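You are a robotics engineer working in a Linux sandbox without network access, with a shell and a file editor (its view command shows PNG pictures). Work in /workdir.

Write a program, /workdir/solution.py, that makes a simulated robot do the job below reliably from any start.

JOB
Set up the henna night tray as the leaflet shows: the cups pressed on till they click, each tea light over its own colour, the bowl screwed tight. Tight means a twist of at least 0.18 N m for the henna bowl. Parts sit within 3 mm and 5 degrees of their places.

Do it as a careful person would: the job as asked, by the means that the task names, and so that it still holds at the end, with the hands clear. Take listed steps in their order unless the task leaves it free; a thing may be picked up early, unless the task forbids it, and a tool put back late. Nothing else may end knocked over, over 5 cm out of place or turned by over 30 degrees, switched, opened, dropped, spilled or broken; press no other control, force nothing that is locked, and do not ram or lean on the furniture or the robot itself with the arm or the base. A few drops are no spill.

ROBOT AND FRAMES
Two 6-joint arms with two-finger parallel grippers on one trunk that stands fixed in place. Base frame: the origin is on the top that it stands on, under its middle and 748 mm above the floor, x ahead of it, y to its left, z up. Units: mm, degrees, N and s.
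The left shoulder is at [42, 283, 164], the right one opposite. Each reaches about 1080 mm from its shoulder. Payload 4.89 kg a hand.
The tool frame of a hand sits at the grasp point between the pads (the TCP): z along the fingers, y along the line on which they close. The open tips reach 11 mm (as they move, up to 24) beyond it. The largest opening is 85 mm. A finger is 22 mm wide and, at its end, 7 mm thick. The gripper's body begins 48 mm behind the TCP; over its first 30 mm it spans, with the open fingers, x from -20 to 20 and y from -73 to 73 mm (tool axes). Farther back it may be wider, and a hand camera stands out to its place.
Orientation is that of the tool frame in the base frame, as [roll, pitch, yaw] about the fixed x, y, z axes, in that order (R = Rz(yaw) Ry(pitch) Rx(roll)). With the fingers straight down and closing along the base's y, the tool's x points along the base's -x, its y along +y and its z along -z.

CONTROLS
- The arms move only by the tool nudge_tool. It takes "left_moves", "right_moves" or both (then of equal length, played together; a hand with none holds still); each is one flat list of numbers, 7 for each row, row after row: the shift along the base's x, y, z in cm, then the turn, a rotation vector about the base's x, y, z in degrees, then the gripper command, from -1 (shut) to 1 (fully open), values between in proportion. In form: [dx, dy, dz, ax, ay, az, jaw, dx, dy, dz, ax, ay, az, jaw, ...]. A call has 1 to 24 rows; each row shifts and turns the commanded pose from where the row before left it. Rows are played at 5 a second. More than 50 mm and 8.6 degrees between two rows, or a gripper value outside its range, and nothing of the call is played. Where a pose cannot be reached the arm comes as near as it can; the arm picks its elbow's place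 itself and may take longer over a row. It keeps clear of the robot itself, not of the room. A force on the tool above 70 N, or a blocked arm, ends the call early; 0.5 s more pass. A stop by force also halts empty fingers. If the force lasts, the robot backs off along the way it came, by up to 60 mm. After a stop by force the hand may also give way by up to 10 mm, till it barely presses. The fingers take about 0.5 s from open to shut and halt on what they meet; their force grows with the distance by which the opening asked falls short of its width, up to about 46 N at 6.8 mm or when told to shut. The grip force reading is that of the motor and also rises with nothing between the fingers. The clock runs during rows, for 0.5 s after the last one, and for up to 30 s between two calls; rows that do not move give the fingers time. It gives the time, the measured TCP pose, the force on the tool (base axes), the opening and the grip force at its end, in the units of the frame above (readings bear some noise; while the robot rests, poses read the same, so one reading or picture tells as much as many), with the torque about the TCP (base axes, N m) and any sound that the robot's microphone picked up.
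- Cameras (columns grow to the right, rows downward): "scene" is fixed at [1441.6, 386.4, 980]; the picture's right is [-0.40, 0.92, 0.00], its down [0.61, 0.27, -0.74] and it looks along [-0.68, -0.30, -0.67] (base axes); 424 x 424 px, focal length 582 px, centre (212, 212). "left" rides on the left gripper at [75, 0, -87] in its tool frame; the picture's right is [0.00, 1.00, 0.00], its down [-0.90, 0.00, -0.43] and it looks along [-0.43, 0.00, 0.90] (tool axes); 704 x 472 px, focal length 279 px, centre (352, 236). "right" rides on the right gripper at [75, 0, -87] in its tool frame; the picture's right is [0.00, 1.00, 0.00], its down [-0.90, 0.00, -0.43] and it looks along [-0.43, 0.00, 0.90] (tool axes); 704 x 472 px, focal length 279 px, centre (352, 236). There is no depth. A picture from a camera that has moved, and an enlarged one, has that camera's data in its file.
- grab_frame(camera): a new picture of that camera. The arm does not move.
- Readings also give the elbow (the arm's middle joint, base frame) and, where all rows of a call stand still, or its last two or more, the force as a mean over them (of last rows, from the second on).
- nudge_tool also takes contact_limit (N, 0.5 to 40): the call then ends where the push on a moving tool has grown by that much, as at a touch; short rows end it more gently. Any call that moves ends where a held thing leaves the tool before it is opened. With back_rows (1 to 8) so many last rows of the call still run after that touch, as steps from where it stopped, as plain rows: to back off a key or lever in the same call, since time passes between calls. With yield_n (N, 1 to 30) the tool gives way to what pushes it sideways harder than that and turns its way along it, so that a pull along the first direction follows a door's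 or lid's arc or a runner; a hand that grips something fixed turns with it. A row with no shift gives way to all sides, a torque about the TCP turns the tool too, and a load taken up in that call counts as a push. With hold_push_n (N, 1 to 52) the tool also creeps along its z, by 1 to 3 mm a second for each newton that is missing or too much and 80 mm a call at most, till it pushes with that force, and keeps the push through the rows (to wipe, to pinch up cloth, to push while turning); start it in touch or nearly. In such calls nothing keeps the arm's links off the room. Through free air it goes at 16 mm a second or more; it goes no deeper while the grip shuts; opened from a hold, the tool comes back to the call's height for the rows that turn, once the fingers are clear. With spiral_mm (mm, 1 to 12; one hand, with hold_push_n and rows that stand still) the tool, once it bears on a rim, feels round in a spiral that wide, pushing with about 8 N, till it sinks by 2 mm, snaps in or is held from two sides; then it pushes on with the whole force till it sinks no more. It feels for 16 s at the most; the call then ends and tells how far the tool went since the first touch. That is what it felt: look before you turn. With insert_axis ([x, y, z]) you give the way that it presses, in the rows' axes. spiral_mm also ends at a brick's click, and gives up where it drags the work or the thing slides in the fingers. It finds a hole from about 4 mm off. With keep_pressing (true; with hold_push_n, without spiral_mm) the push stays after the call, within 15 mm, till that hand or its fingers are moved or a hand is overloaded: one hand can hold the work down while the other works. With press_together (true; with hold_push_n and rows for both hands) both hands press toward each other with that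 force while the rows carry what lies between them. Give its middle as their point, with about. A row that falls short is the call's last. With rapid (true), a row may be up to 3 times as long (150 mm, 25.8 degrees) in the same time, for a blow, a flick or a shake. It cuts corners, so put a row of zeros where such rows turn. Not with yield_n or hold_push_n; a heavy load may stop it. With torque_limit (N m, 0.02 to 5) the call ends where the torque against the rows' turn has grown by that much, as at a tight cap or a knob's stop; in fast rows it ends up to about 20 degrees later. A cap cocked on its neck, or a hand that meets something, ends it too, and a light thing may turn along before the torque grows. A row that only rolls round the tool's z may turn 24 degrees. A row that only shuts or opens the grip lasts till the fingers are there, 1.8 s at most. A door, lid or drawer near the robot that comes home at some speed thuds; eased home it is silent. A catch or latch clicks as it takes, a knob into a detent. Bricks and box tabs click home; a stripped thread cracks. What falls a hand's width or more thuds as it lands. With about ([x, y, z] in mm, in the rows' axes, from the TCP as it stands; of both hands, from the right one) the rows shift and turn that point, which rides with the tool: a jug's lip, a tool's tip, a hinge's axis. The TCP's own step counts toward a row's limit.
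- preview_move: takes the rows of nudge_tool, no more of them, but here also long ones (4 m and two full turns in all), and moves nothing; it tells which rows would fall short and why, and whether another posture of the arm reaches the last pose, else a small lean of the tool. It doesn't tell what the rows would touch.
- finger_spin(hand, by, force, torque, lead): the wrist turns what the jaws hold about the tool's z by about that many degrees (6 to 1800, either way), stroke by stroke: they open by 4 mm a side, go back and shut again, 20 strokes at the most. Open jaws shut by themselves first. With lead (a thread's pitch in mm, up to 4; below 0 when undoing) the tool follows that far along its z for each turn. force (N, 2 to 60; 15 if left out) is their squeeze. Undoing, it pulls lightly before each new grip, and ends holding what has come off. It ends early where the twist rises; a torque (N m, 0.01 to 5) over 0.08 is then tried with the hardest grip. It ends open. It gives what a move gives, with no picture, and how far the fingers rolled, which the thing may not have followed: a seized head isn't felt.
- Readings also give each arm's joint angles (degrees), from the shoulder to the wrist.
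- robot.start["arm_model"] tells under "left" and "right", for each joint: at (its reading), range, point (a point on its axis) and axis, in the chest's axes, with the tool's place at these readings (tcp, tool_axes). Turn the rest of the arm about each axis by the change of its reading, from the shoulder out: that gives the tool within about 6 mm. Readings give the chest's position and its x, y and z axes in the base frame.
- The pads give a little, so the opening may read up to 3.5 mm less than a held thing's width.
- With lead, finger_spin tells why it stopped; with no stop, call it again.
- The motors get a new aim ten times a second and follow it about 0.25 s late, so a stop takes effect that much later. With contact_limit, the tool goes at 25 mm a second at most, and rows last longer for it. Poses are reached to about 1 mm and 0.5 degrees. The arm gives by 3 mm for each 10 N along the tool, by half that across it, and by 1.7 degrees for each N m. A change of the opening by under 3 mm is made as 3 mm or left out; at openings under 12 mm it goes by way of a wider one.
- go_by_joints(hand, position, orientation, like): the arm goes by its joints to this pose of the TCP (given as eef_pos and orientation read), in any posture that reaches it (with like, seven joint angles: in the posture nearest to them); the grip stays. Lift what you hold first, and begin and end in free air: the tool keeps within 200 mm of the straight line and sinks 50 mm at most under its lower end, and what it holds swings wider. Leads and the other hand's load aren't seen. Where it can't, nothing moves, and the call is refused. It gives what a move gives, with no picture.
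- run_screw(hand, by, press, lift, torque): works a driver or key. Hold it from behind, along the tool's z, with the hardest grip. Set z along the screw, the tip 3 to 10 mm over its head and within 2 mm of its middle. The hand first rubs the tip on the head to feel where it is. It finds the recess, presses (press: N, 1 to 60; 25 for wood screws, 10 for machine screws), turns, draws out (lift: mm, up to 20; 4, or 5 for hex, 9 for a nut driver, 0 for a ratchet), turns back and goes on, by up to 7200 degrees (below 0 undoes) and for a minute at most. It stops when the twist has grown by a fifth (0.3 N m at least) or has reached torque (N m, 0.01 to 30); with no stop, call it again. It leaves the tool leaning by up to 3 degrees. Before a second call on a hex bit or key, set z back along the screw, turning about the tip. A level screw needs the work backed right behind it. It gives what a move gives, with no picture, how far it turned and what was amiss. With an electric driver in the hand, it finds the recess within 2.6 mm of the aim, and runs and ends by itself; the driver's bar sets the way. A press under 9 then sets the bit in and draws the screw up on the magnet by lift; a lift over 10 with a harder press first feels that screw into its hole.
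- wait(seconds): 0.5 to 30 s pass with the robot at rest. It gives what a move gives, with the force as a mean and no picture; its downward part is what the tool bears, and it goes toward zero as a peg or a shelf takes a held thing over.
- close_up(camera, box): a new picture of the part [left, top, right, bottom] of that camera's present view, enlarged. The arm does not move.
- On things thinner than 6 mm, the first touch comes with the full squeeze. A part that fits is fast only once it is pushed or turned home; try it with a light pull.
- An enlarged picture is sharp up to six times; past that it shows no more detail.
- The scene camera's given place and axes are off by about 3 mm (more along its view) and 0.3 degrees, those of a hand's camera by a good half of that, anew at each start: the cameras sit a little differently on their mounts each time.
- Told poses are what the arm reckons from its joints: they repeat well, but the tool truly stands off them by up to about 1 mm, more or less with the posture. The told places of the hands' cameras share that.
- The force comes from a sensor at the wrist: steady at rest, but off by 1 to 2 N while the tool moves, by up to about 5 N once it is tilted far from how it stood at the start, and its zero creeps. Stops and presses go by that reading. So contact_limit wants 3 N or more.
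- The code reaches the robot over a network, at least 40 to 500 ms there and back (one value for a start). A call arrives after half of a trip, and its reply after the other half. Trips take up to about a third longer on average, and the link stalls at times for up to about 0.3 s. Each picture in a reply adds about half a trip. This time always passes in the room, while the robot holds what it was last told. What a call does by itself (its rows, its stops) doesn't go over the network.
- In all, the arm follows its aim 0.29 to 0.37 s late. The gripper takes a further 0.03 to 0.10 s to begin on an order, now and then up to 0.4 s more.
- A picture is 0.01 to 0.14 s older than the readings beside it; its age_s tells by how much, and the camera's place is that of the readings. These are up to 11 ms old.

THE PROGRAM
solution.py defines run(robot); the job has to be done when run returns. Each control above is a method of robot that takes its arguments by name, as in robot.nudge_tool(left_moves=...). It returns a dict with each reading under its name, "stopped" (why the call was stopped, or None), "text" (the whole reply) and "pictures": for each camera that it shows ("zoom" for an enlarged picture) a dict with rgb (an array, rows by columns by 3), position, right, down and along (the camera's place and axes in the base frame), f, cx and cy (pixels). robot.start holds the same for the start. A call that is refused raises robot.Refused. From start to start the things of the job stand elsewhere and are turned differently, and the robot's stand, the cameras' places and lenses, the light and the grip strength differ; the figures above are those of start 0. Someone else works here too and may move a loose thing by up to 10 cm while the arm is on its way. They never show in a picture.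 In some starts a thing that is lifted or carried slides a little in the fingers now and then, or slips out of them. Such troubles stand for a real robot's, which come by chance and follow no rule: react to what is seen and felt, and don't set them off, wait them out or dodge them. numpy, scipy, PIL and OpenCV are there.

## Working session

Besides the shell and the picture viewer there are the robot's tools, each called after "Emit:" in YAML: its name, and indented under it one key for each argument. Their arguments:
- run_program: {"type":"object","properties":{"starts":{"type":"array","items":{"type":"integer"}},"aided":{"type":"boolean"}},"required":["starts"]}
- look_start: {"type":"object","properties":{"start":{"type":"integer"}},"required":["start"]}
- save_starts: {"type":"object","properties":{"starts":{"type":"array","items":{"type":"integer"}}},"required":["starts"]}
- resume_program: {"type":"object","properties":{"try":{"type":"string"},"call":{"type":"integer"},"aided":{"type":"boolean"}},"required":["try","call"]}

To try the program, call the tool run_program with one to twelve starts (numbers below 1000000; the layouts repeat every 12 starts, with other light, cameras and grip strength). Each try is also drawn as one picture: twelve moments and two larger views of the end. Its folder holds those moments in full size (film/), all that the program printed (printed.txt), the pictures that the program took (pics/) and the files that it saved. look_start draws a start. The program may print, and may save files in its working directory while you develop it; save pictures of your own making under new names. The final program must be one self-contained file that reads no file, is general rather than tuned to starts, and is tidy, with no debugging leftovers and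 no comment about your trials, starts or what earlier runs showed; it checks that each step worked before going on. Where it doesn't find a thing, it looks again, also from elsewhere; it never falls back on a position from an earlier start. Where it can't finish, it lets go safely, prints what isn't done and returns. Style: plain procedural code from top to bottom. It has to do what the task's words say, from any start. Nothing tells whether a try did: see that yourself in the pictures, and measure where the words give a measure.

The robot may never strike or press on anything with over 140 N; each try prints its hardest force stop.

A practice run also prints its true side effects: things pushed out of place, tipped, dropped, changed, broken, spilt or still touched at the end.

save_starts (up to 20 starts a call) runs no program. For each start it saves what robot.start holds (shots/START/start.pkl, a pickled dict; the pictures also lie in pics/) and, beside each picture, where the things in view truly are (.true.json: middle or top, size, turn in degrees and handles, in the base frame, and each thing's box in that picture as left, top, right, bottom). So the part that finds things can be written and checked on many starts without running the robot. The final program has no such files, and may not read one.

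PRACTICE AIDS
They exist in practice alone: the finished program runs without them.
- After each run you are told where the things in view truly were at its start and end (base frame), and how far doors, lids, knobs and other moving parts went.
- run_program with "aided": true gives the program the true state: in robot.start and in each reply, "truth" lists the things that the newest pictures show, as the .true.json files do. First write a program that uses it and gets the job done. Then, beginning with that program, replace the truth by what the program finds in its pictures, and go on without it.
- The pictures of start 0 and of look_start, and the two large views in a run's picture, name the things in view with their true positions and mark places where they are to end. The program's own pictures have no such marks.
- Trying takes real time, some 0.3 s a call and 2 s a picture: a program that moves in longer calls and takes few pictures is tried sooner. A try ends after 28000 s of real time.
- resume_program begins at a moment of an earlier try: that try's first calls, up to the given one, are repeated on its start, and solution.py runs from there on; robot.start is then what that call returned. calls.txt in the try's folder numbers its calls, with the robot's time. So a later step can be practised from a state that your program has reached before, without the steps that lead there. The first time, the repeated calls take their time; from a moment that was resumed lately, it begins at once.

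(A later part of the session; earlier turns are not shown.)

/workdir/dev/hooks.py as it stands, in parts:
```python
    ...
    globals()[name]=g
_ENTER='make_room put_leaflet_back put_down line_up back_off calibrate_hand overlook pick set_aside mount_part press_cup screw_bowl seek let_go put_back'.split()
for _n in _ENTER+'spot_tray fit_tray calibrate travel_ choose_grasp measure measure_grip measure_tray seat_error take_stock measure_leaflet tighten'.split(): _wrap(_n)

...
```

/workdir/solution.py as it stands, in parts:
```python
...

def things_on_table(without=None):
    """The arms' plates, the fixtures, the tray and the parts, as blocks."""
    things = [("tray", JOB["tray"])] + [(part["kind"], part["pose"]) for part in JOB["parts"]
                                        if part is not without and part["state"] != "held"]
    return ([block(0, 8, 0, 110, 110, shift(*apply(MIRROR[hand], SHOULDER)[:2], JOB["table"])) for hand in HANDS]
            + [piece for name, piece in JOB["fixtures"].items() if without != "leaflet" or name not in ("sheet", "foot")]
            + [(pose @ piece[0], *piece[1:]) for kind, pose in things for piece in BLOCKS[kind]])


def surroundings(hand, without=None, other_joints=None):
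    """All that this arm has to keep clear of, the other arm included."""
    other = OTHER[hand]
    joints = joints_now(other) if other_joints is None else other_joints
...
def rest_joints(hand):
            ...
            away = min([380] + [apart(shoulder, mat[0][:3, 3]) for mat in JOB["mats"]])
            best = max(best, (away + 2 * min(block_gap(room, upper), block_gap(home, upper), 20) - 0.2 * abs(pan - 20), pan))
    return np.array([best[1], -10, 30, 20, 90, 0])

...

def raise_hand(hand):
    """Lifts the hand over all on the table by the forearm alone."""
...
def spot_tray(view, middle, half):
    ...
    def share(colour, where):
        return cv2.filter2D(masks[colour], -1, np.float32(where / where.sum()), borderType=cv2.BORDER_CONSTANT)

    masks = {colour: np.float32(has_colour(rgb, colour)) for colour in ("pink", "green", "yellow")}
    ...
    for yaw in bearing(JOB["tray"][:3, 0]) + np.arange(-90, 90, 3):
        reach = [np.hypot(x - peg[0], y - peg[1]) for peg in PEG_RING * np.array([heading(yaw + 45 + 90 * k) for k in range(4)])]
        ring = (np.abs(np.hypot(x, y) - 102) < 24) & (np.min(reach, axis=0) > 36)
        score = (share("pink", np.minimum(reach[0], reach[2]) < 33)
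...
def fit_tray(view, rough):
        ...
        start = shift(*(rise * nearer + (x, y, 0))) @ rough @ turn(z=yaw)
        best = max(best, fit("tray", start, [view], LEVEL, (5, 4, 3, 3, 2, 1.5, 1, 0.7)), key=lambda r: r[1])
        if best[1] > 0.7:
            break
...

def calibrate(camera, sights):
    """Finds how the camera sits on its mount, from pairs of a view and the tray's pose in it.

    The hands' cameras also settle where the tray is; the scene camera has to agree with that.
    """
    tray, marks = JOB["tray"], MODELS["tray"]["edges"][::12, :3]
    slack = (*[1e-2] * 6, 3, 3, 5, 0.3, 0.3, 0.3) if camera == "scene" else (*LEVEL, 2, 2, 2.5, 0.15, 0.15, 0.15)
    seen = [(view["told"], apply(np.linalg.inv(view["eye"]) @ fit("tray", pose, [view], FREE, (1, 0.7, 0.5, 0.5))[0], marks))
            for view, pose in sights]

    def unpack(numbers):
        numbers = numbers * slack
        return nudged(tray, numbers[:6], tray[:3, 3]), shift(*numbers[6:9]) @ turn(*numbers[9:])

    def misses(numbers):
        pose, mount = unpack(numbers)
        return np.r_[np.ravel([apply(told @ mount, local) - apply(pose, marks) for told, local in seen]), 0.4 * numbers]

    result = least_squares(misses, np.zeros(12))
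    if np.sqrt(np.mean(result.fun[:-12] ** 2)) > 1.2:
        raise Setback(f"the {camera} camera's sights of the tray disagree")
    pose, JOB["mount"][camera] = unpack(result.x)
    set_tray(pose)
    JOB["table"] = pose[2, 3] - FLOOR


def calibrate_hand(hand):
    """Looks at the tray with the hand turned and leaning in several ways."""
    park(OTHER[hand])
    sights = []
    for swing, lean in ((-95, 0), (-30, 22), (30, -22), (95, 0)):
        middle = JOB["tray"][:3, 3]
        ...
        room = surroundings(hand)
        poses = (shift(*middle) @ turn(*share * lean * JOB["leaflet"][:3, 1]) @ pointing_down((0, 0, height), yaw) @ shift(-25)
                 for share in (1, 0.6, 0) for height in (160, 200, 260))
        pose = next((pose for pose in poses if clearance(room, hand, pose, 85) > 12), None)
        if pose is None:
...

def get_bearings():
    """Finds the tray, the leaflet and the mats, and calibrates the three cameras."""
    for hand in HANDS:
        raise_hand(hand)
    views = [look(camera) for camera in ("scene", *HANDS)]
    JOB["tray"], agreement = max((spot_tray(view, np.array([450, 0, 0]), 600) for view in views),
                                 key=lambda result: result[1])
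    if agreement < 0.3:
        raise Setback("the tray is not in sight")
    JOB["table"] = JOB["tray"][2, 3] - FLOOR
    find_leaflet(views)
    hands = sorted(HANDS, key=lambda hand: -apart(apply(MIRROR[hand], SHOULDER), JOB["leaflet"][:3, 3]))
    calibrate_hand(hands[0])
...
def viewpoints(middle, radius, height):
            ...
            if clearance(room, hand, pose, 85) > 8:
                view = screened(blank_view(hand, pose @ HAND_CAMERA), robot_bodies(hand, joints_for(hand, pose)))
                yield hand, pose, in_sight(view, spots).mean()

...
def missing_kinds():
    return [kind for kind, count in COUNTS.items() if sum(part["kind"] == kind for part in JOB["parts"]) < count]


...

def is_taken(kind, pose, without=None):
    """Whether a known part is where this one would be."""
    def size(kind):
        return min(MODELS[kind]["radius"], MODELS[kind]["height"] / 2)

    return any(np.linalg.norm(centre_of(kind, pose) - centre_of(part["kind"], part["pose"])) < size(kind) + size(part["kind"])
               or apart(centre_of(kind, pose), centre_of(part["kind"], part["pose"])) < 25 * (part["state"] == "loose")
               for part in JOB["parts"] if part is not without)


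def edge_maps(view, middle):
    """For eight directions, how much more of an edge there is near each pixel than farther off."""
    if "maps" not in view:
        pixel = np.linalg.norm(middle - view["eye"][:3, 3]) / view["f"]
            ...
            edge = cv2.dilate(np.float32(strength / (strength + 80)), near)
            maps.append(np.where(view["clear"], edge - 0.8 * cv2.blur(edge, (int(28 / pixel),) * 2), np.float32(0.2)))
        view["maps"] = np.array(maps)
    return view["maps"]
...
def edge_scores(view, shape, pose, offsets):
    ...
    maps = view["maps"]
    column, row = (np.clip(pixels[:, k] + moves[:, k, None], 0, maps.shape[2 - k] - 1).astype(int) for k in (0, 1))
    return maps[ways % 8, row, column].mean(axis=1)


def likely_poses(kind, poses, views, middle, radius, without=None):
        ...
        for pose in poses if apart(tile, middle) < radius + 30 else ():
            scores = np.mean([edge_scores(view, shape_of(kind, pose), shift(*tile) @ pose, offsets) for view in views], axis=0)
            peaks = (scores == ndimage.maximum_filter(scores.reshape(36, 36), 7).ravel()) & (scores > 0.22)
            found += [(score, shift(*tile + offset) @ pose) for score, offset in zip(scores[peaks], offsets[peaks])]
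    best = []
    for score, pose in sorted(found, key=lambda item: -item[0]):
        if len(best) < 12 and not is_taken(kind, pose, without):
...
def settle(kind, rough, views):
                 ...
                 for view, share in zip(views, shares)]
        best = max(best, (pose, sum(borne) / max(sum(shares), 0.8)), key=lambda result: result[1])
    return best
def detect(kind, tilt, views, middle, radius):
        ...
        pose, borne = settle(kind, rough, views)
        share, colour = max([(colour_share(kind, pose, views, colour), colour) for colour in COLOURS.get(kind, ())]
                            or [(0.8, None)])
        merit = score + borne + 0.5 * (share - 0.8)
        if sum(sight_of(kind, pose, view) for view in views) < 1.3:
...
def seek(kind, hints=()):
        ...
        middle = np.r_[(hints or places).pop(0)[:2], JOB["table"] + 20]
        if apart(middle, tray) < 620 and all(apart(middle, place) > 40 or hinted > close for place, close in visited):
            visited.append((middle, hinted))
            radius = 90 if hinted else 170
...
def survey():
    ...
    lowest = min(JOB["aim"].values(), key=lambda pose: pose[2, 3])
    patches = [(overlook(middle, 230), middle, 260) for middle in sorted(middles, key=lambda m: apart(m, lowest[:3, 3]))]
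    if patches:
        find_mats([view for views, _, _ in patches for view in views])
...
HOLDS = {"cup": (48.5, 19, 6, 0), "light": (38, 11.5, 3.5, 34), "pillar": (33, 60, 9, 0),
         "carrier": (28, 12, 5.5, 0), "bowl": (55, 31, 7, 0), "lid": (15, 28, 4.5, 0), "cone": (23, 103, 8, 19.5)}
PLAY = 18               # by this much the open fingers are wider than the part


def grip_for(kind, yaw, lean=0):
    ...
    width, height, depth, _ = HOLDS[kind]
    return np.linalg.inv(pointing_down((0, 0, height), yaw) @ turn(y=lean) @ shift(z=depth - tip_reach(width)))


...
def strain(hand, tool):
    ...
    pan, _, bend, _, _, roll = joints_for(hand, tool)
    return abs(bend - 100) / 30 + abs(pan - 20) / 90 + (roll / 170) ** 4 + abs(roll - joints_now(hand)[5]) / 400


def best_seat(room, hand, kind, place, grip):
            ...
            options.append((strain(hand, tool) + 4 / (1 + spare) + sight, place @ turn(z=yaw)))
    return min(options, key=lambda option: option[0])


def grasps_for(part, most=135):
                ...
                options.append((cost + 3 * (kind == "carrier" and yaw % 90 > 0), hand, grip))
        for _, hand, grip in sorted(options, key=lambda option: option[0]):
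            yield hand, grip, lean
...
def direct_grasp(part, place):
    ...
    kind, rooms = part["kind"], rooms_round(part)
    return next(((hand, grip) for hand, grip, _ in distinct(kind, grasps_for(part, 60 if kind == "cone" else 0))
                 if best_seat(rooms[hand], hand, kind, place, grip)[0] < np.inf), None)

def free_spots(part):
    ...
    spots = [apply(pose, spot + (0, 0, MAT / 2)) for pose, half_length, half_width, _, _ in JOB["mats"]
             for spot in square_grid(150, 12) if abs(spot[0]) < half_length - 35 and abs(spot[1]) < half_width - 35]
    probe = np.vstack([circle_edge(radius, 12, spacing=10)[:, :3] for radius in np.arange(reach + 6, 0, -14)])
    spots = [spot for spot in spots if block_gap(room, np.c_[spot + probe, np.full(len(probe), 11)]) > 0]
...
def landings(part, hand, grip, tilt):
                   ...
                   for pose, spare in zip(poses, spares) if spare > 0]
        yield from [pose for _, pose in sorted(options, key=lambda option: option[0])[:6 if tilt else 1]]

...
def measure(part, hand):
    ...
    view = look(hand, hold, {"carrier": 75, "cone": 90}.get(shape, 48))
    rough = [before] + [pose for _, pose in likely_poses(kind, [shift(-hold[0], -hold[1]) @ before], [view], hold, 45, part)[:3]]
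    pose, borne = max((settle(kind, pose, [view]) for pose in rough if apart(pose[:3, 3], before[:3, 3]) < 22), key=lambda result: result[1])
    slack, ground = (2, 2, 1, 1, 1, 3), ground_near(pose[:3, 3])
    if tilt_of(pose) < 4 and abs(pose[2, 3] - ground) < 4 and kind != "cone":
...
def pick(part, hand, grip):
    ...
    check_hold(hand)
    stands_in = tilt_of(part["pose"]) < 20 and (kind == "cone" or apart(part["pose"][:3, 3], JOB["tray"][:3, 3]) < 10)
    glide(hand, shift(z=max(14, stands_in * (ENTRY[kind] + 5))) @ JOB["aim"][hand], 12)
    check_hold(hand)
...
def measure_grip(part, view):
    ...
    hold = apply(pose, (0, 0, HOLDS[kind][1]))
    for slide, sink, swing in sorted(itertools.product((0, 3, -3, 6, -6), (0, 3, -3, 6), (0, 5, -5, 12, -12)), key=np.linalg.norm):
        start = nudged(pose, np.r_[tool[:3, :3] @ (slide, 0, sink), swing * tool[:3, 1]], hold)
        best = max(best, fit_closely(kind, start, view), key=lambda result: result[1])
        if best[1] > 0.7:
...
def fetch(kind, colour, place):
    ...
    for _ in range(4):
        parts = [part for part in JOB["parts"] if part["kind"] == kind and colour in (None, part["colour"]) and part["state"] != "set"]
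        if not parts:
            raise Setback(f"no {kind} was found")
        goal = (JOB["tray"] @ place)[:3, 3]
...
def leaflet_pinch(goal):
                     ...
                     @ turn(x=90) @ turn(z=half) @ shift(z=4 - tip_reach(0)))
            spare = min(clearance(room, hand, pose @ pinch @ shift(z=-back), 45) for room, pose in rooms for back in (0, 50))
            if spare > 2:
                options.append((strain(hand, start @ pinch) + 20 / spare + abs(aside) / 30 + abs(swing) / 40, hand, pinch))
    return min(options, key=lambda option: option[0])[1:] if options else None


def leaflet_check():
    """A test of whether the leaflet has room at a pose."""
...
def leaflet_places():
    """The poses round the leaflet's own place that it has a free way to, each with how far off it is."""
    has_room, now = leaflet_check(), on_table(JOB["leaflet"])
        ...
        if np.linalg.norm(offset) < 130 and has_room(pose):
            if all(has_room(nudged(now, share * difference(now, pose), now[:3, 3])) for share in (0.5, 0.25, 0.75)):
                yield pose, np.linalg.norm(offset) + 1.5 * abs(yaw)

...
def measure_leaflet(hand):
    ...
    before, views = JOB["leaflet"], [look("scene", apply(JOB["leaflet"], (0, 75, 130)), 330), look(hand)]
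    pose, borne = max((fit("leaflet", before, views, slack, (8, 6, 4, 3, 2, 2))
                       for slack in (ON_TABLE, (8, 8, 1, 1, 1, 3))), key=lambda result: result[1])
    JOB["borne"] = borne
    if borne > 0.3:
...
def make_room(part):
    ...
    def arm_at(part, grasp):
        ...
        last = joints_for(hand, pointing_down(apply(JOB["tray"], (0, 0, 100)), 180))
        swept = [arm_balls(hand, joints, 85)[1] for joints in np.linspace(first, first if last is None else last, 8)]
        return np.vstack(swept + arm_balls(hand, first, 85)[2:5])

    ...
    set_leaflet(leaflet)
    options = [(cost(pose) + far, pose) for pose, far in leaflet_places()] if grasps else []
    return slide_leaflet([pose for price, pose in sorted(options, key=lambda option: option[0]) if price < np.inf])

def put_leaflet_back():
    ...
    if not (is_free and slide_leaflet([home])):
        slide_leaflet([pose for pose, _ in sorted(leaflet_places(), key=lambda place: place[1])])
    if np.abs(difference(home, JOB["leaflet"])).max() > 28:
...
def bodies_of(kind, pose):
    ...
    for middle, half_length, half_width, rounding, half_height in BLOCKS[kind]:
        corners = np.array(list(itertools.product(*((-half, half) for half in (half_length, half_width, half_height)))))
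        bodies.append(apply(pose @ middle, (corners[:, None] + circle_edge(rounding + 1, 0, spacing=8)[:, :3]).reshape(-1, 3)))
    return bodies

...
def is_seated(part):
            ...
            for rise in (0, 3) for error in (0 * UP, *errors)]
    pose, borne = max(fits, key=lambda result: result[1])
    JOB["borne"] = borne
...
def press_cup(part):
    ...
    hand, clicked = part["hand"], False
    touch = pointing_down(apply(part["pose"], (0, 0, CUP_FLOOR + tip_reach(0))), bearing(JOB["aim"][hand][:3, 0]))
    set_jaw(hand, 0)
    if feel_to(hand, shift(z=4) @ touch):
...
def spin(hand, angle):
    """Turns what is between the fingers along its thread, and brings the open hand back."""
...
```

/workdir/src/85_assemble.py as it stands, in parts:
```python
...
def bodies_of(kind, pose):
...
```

```bash
cd /workdir && cat > /tmp/e2.py <<'EOF'
from sub import *
func('62','things_on_table','''
def things_on_table(without=None):
    """The arms' plates, the fixtures, the tray and the parts, as blocks; less a part or "leaflet"."""
    plates = [block(0, 8, 0, 110, 110, shift(*apply(MIRROR[hand], SHOULDER)[:2], JOB["table"]))
              for hand in HANDS]
    fixtures = [piece for name, piece in JOB["fixtures"].items()
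                if without != "leaflet" or name not in ("sheet", "foot")]
    things = [("tray", JOB["tray"])] + [(part["kind"], part["pose"]) for part in JOB["parts"]
                                        if part is not without and part["state"] != "held"]
    pieces = [(pose @ piece[0], *piece[1:]) for kind, pose in things for piece in BLOCKS[kind]]
    return plates + fixtures + pieces
''')
sub('64','''            best = max(best, (away + 2 * min(block_gap(room, upper), block_gap(home, upper), 20) - 0.2 * abs(pan - 20), pan))
''','''            spare = min(block_gap(room, upper), block_gap(home, upper), 20)
            best = max(best, (away + 2 * spare - 0.2 * abs(pan - 20), pan))
''')
sub('70','''        return cv2.filter2D(masks[colour], -1, np.float32(where / where.sum()), borderType=cv2.BORDER_CONSTANT)
''','''        kernel = np.float32(where / where.sum())
        return cv2.filter2D(masks[colour], -1, kernel, borderType=cv2.BORDER_CONSTANT)
''')
sub('70','''        reach = [np.hypot(x - peg[0], y - peg[1]) for peg in PEG_RING * np.array([heading(yaw + 45 + 90 * k) for k in range(4)])]
''','''        reach = [apart((x, y), PEG_RING * heading(yaw + 45 + 90 * k)) for k in range(4)]
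''')
sub('70','''        best = max(best, fit("tray", start, [view], LEVEL, (5, 4, 3, 3, 2, 1.5, 1, 0.7)), key=lambda r: r[1])
''','''        best = best_of([best, fit("tray", start, [view], LEVEL, (5, 4, 3, 3, 2, 1.5, 1, 0.7))])
''')
func('70','calibrate','''
def calibrate(camera, sights):
    """Finds how the camera sits on its mount, from pairs of a view and the tray's pose in it.

    The hands' cameras also settle where the tray is; the scene camera has to agree with that.
    """
    tray, marks, seen = JOB["tray"], MODELS["tray"]["edges"][::12, :3], []
    if camera == "scene":
        slack = (*[1e-2] * 6, 3, 3, 5, 0.3, 0.3, 0.3)
    else:
        slack = (*LEVEL, 2, 2, 2.5, 0.15, 0.15, 0.15)
    for view, pose in sights:
        pose, _ = fit("tray", pose, [view], FREE, (1, 0.7, 0.5, 0.5))
        seen.append((view["told"], apply(np.linalg.inv(view["eye"]) @ pose, marks)))

    def unpack(numbers):
        numbers = numbers * slack
        return nudged(tray, numbers[:6], tray[:3, 3]), shift(*numbers[6:9]) @ turn(*numbers[9:])

    def misses(numbers):
        pose, mount = unpack(numbers)
        gaps = [apply(told @ mount, local) - apply(pose, marks) for told, local in seen]
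        return np.r_[np.ravel(gaps), 0.4 * numbers]

    result = least_squares(misses, np.zeros(12))
    if np.sqrt(np.mean(result.fun[:-12] ** 2)) > 1.2:
        raise Setback(f"the {camera} camera's sights of the tray disagree")
    pose, JOB["mount"][camera] = unpack(result.x)
    set_tray(pose)
    JOB["table"] = pose[2, 3] - FLOOR
''')
sub('70','''        poses = (shift(*middle) @ turn(*share * lean * JOB["leaflet"][:3, 1]) @ pointing_down((0, 0, height), yaw) @ shift(-25)
''','''        poses = (shift(*middle) @ turn(*share * lean * JOB["leaflet"][:3, 1])
                 @ pointing_down((0, 0, height), yaw) @ shift(-25)
''')
sub('70','''def get_bearings():
    """Finds the tray, the leaflet and the mats, and calibrates the three cameras."""
    for hand in HANDS:
        raise_hand(hand)
    views = [look(camera) for camera in ("scene", *HANDS)]
    JOB["tray"], agreement = max((spot_tray(view, np.array([450, 0, 0]), 600) for view in views),
                                 key=lambda result: result[1])
    if agreement < 0.3:
        raise Setback("the tray is not in sight")
    JOB["table"] = JOB["tray"][2, 3] - FLOOR
    find_leaflet(views)
''','''def find_tray():
    """Looks all over the table for the tray, if need be with the hands turned; gives the views."""
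    for swing in (0, 70, -140, 70):
        for hand in HANDS:
            raise_hand(hand, swing)
        views = [look(camera) for camera in ("scene", *HANDS)]
        tray, agreement = best_of(spot_tray(view, np.array([450, 0, 0]), 600) for view in views)
        if agreement > 0.3:
            JOB["tray"], JOB["table"] = tray, tray[2, 3] - FLOOR
            return views
    raise Setback("the tray is not in sight")


def get_bearings():
    """Finds the tray, the leaflet and the mats, and calibrates the three cameras."""
    views = find_tray()
    find_leaflet(views)
''')
func('64','raise_hand','''
def raise_hand(hand, swing):
    """Lifts the hand over all on the table by the forearm alone, and turns it about its axis."""
    pan, lift, bend, _, _, roll = joints_now(hand)
    bend = np.clip(60 - lift, 25, bend)
    glide(hand, link_frames(hand, (pan, lift, bend, lift + bend, 90, roll + swing))[3], 40)
''')
sub('70','''                view = screened(blank_view(hand, pose @ HAND_CAMERA), robot_bodies(hand, joints_for(hand, pose)))
''','''                bodies = robot_bodies(hand, joints_for(hand, pose))
                view = screened(blank_view(hand, pose @ HAND_CAMERA), bodies)
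''')
sub('72','''    return [kind for kind, count in COUNTS.items() if sum(part["kind"] == kind for part in JOB["parts"]) < count]
''','''    known = [part["kind"] for part in JOB["parts"]]
    return [kind for kind, count in COUNTS.items() if known.count(kind) < count]
''')
func('72','is_taken','''
def is_taken(kind, pose, without=None):
    """Whether a known part is where this one would be."""
    def size(kind):
        return min(MODELS[kind]["radius"], MODELS[kind]["height"] / 2)

    def overlaps(part):
        here, there = centre_of(kind, pose), centre_of(part["kind"], part["pose"])
        return (np.linalg.norm(here - there) < size(kind) + size(part["kind"])
                or part["state"] == "loose" and apart(here, there) < 25)

    return any(overlaps(part) for part in JOB["parts"] if part is not without)
''')
sub('72','''            maps.append(np.where(view["clear"], edge - 0.8 * cv2.blur(edge, (int(28 / pixel),) * 2), np.float32(0.2)))
''','''            edge = edge - 0.8 * cv2.blur(edge, (int(28 / pixel),) * 2)
            maps.append(np.where(view["clear"], edge, np.float32(0.2)))
''')
sub('72','''    column, row = (np.clip(pixels[:, k] + moves[:, k, None], 0, maps.shape[2 - k] - 1).astype(int) for k in (0, 1))
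''','''    column, row = (np.clip(pixels[:, k] + moves[:, k, None], 0, maps.shape[2 - k] - 1).astype(int)
                   for k in (0, 1))
''')
sub('72','''            scores = np.mean([edge_scores(view, shape_of(kind, pose), shift(*tile) @ pose, offsets) for view in views], axis=0)
''','''            shape, pose = shape_of(kind, pose), shift(*tile) @ pose
            scores = np.mean([edge_scores(view, shape, pose, offsets) for view in views], axis=0)
''')
sub('72','''            found += [(score, shift(*tile + offset) @ pose) for score, offset in zip(scores[peaks], offsets[peaks])]
''','''            found += [(score, shift(*offset) @ pose) for score, offset in zip(scores[peaks], offsets[peaks])]
''')
sub('72','sorted(found, key=lambda item: -item[0])','reversed(ranked(found))')
sub('72','''max(best, (pose, sum(borne) / max(sum(shares), 0.8)), key=lambda result: result[1])''','''best_of([best, (pose, sum(borne) / max(sum(shares), 0.8))])''')
sub('72','''        share, colour = max([(colour_share(kind, pose, views, colour), colour) for colour in COLOURS.get(kind, ())]
                            or [(0.8, None)])
''','''        shares = [(colour_share(kind, pose, views, colour), colour) for colour in COLOURS.get(kind, ())]
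        share, colour = max(shares, default=(0.8, None))
''')
func('72','take_stock','''
def is_wanted(part):
    return part["kind"] in missing_kinds() and not is_taken(part["kind"], part["pose"])


def take_stock(patches):
    """Brings the list of parts up to date from patches (views, middle, radius).

    Gives the places where a part that is still missing might be, the likeliest first.
    """
    for views, _, _ in patches:
        for part in JOB["parts"]:
            kind, pose = part["kind"], part["pose"]
            if part["state"] == "loose" and sum(sight_of(kind, pose, view) for view in views) > 1.5:
                if settle(kind, pose, views)[1] < 0.4:
                    forget(part)
    found = []
    for rank in range(max(map(len, RESTING.values()))):
        found += [item for kind in missing_kinds() if rank < len(RESTING[kind])
                  for patch in patches for item in detect(kind, RESTING[kind][rank], *patch)]
        for merit, part in reversed(ranked(found)):
            if merit > (1.0 if rank == 0 else 0.92) and is_wanted(part):
                JOB["parts"].append(part)
    return [centre_of(part["kind"], part["pose"]) for merit, part in reversed(ranked(found))
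            if merit > 0.6 and is_wanted(part)]
''')
sub('72','''        if apart(middle, tray) < 620 and all(apart(middle, place) > 40 or hinted > close for place, close in visited):
''','''        is_new = all(apart(middle, place) > 40 or hinted > close for place, close in visited)
        if is_new and apart(middle, tray) < 620:
''')
sub('72','''    patches = [(overlook(middle, 230), middle, 260) for middle in sorted(middles, key=lambda m: apart(m, lowest[:3, 3]))]
''','''    middles.sort(key=lambda middle: apart(middle, lowest[:3, 3]))
    patches = [(overlook(middle, 230), middle, 260) for middle in middles]
''')
sub('80','''         "carrier": (28, 12, 5.5, 0), "bowl": (55, 31, 7, 0), "lid": (15, 28, 4.5, 0), "cone": (23, 103, 8, 19.5)}
''','''         "carrier": (28, 12, 5.5, 0), "bowl": (55, 31, 7, 0), "lid": (15, 28, 4.5, 0),
         "cone": (23, 103, 8, 19.5)}
''')
sub('80','''    return np.linalg.inv(pointing_down((0, 0, height), yaw) @ turn(y=lean) @ shift(z=depth - tip_reach(width)))
''','''    tool = pointing_down((0, 0, height), yaw) @ turn(y=lean) @ shift(z=depth - tip_reach(width))
    return np.linalg.inv(tool)
''')
sub('80','''    return abs(bend - 100) / 30 + abs(pan - 20) / 90 + (roll / 170) ** 4 + abs(roll - joints_now(hand)[5]) / 400
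''','''    rolling = abs(roll - joints_now(hand)[5])
    return abs(bend - 100) / 30 + abs(pan - 20) / 90 + (roll / 170) ** 4 + rolling / 400
''')
sub('80','    return min(options, key=lambda option: option[0])\n','    return ranked(options)[0]\n')
sub('80','for _, hand, grip in sorted(options, key=lambda option: option[0]):','for _, hand, grip in ranked(options):')
sub('80','sorted(options, key=lambda option: option[0])[:6','ranked(options)[:6')
sub('80','''    return next(((hand, grip) for hand, grip, _ in distinct(kind, grasps_for(part, 60 if kind == "cone" else 0))
''','''    grasps = distinct(kind, grasps_for(part, 60 if kind == "cone" else 0))
    return next(((hand, grip) for hand, grip, _ in grasps
''')
sub('80','''             for spot in square_grid(150, 12) if abs(spot[0]) < half_length - 35 and abs(spot[1]) < half_width - 35]
''','''             for spot in square_grid(150, 12) if (np.abs(spot[:2]) + 35 < (half_length, half_width)).all()]
''')
sub('80','''    rough = [before] + [pose for _, pose in likely_poses(kind, [shift(-hold[0], -hold[1]) @ before], [view], hold, 45, part)[:3]]
    pose, borne = max((settle(kind, pose, [view]) for pose in rough if apart(pose[:3, 3], before[:3, 3]) < 22), key=lambda result: result[1])
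''','''    likely = likely_poses(kind, [shift(-hold[0], -hold[1]) @ before], [view], hold, 45, part)
    near = [pose for _, pose in likely[:3] if apart(pose[:3, 3], before[:3, 3]) < 22]
    pose, borne = best_of(settle(kind, pose, [view]) for pose in [before, *near])
''')
sub('80','''    stands_in = tilt_of(part["pose"]) < 20 and (kind == "cone" or apart(part["pose"][:3, 3], JOB["tray"][:3, 3]) < 10)
''','''    on_rod = apart(part["pose"][:3, 3], JOB["tray"][:3, 3]) < 10
    stands_in = tilt_of(part["pose"]) < 20 and (kind == "cone" or on_rod)
''')
sub('80','''    for slide, sink, swing in sorted(itertools.product((0, 3, -3, 6, -6), (0, 3, -3, 6), (0, 5, -5, 12, -12)), key=np.linalg.norm):
''','''    slips = itertools.product((0, 3, -3, 6, -6), (0, 3, -3, 6), (0, 5, -5, 12, -12))
    for slide, sink, swing in sorted(slips, key=np.linalg.norm):
''')
sub('80','max(best, fit_closely(kind, start, view), key=lambda result: result[1])','best_of([best, fit_closely(kind, start, view)])')
sub('80','''        parts = [part for part in JOB["parts"] if part["kind"] == kind and colour in (None, part["colour"]) and part["state"] != "set"]
''','''        parts = [part for part in JOB["parts"]
                 if part["kind"] == kind and colour in (None, part["colour"]) and part["state"] != "set"]
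''')
sub('82','''            spare = min(clearance(room, hand, pose @ pinch @ shift(z=-back), 45) for room, pose in rooms for back in (0, 50))
            if spare > 2:
                options.append((strain(hand, start @ pinch) + 20 / spare + abs(aside) / 30 + abs(swing) / 40, hand, pinch))
    return min(options, key=lambda option: option[0])[1:] if options else None
''','''            spare = min(clearance(room, hand, pose @ pinch @ shift(z=-back), 45)
                        for room, pose in rooms for back in (0, 50))
            if spare > 2:
                cost = strain(hand, start @ pinch) + 20 / spare + abs(aside) / 30 + abs(swing) / 40
                options.append((cost, hand, pinch))
    return ranked(options)[0][1:] if options else None
''')
sub('82','''            if all(has_room(nudged(now, share * difference(now, pose), now[:3, 3])) for share in (0.5, 0.25, 0.75)):
''','''            way = difference(now, pose)
            if all(has_room(nudged(now, share * way, now[:3, 3])) for share in (0.5, 0.25, 0.75)):
''')
sub('82','''    pose, borne = max((fit("leaflet", before, views, slack, (8, 6, 4, 3, 2, 2))
                       for slack in (ON_TABLE, (8, 8, 1, 1, 1, 3))), key=lambda result: result[1])
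''','''    pose, borne = best_of(fit("leaflet", before, views, slack, (8, 6, 4, 3, 2, 2))
                          for slack in (ON_TABLE, (8, 8, 1, 1, 1, 3)))
''')
sub('82','''        swept = [arm_balls(hand, joints, 85)[1] for joints in np.linspace(first, first if last is None else last, 8)]
''','''        way = np.linspace(first, first if last is None else last, 8)
        swept = [arm_balls(hand, joints, 85)[1] for joints in way]
''')
sub('82','sorted(options, key=lambda option: option[0]) if price','ranked(options) if price')
sub('82','''    """The poses round the leaflet's own place that it has a free way to, each with how far off it is."""''','''    """Pairs (how far off, pose) round the leaflet's own place that it has a free way to."""''')
sub('82','yield pose, np.linalg.norm(offset) + 1.5 * abs(yaw)','yield np.linalg.norm(offset) + 1.5 * abs(yaw), pose')
sub('82','for pose, far in leaflet_places()','for far, pose in leaflet_places()')
sub('82','[pose for pose, _ in sorted(leaflet_places(), key=lambda place: place[1])]','[pose for _, pose in ranked(leaflet_places())]')
sub('85','''        corners = np.array(list(itertools.product(*((-half, half) for half in (half_length, half_width, half_height)))))
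        bodies.append(apply(pose @ middle, (corners[:, None] + circle_edge(rounding + 1, 0, spacing=8)[:, :3]).reshape(-1, 3)))
''','''        corners = np.array(list(itertools.product((-1, 1), repeat=3))) * (half_length, half_width, half_height)
        points = corners[:, None] + circle_edge(rounding + 1, 0, spacing=8)[:, :3]
        bodies.append(apply(pose @ middle, points.reshape(-1, 3)))
''')
sub('85','max(fits, key=lambda result: result[1])','best_of(fits)')
sub('85','''    touch = pointing_down(apply(part["pose"], (0, 0, CUP_FLOOR + tip_reach(0))), bearing(JOB["aim"][hand][:3, 0]))
''','''    yaw = bearing(JOB["aim"][hand][:3, 0])
    touch = pointing_down(apply(part["pose"], (0, 0, CUP_FLOOR + tip_reach(0))), yaw)
''')
sub('85','''    reply = command("finger_spin", hand=hand, by=angle, force=25, torque=0.15 if angle > 0 else 0.25, lead=float(np.sign(angle)))
''','''    torque, lead = (0.15, 1.0) if angle > 0 else (0.25, -1.0)
    reply = command("finger_spin", hand=hand, by=angle, force=25, torque=torque, lead=lead)
''')
EOF
./py /tmp/e2.py; grep -n '.\{111,\}' src/*.py
python3 - <<'EOF'
s=open('/workdir/dev/hooks.py').read()
s=s.replace("_ENTER='make_room","""_fit0=fit
def fit(*a,**k):
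    r=_fit0(*a,**k); JOB['borne']=max(r[1],JOB.get('borne',0)) if _D.get('lastkind')==a[0] else r[1]; _D['lastkind']=a[0]; return r
_is_seated=is_seated
def is_seated(p):
    r=_is_seated(p); log('SEAT',r,p['kind'],offset_of(p),round(tilt_of(p['pose']),2),round(JOB.pop('borne',0),2)); return r
_insert=insert
def insert(p):
    _insert(p); log('LOWER',offset_of(p))
_detect=detect
def detect(*a):
    r=_detect(*a)
    for m,p in r: p['merit']=m
    return r
_ENTER='make_room""")
open('/workdir/dev/hooks.py','w').write(s)
EOF
cat plan; python3 -m pyflakes --version; ./mk; python3 -m pyflakes solution.py
```

```text
src/85_assemble.py:16:        corners = np.array(list(itertools.product((-1, 1), repeat=3))) * (half_length, half_width, half_height)
./par dev/t_plan.py | sed -E 's/ (cu|li|pi|ca|bo|co):([lr])( |$)/ \2\3/g; s/ (cu|li|pi|ca|bo|co):([lr])( |$)/\2\3/g'
1961 solution.py
python3.13: No module named pyflakes
python3.13: No module named pyflakes
```

```bash
cd /workdir && cat > /tmp/e3.py <<'EOF'
from sub import *
sub('85','''        corners = np.array(list(itertools.product((-1, 1), repeat=3))) * (half_length, half_width, half_height)
''','''        corners = signs * (half_length, half_width, half_height)
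''')
sub('85','''    bodies = []
''','''    bodies, signs = [], np.array(list(itertools.product((-1, 1), repeat=3)))
''')
EOF
./py /tmp/e3.py
cat > lint <<'EOF'
#!/usr/bin/env python3
import ast,builtins,symtable,re,glob
s=''.join(open(f).read() for f in sorted(glob.glob('/workdir/src/*.py')))
t=symtable.symtable(s,'s','exec'); top={x.get_name() for x in t.get_symbols() if x.is_assigned() or x.is_imported() or x.is_namespace()}
def walk(t):
    for x in t.get_symbols():
        if x.is_global() and x.get_name() not in top and not hasattr(builtins,x.get_name()): print('undefined',x.get_name(),'in',t.get_name())
    for c in t.get_children(): walk(c)
walk(t)
for n in top:
    if len(re.findall(r'\b%s\b'%n,s))<2: print('unused',n)
for f in ast.walk(ast.parse(s)):
    if isinstance(f,ast.FunctionDef):
        st={n.id for n in ast.walk(f) if isinstance(n,ast.Name) and isinstance(n.ctx,ast.Store)}|{a.arg for a in f.args.args}
        ld={n.id for n in ast.walk(f) if isinstance(n,ast.Name) and isinstance(n.ctx,ast.Load)}
        if st-ld-{'_'}: print('unused local',f.name,st-ld-{'_'})
for i,l in enumerate(s.split('\n')):
    if len(l)>110: print('long',i+1,l[:60])
EOF
chmod +x lint; ./lint; ./mk dev/hooks.py dev/exp_main.py
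```

```text
2050 solution.py
```

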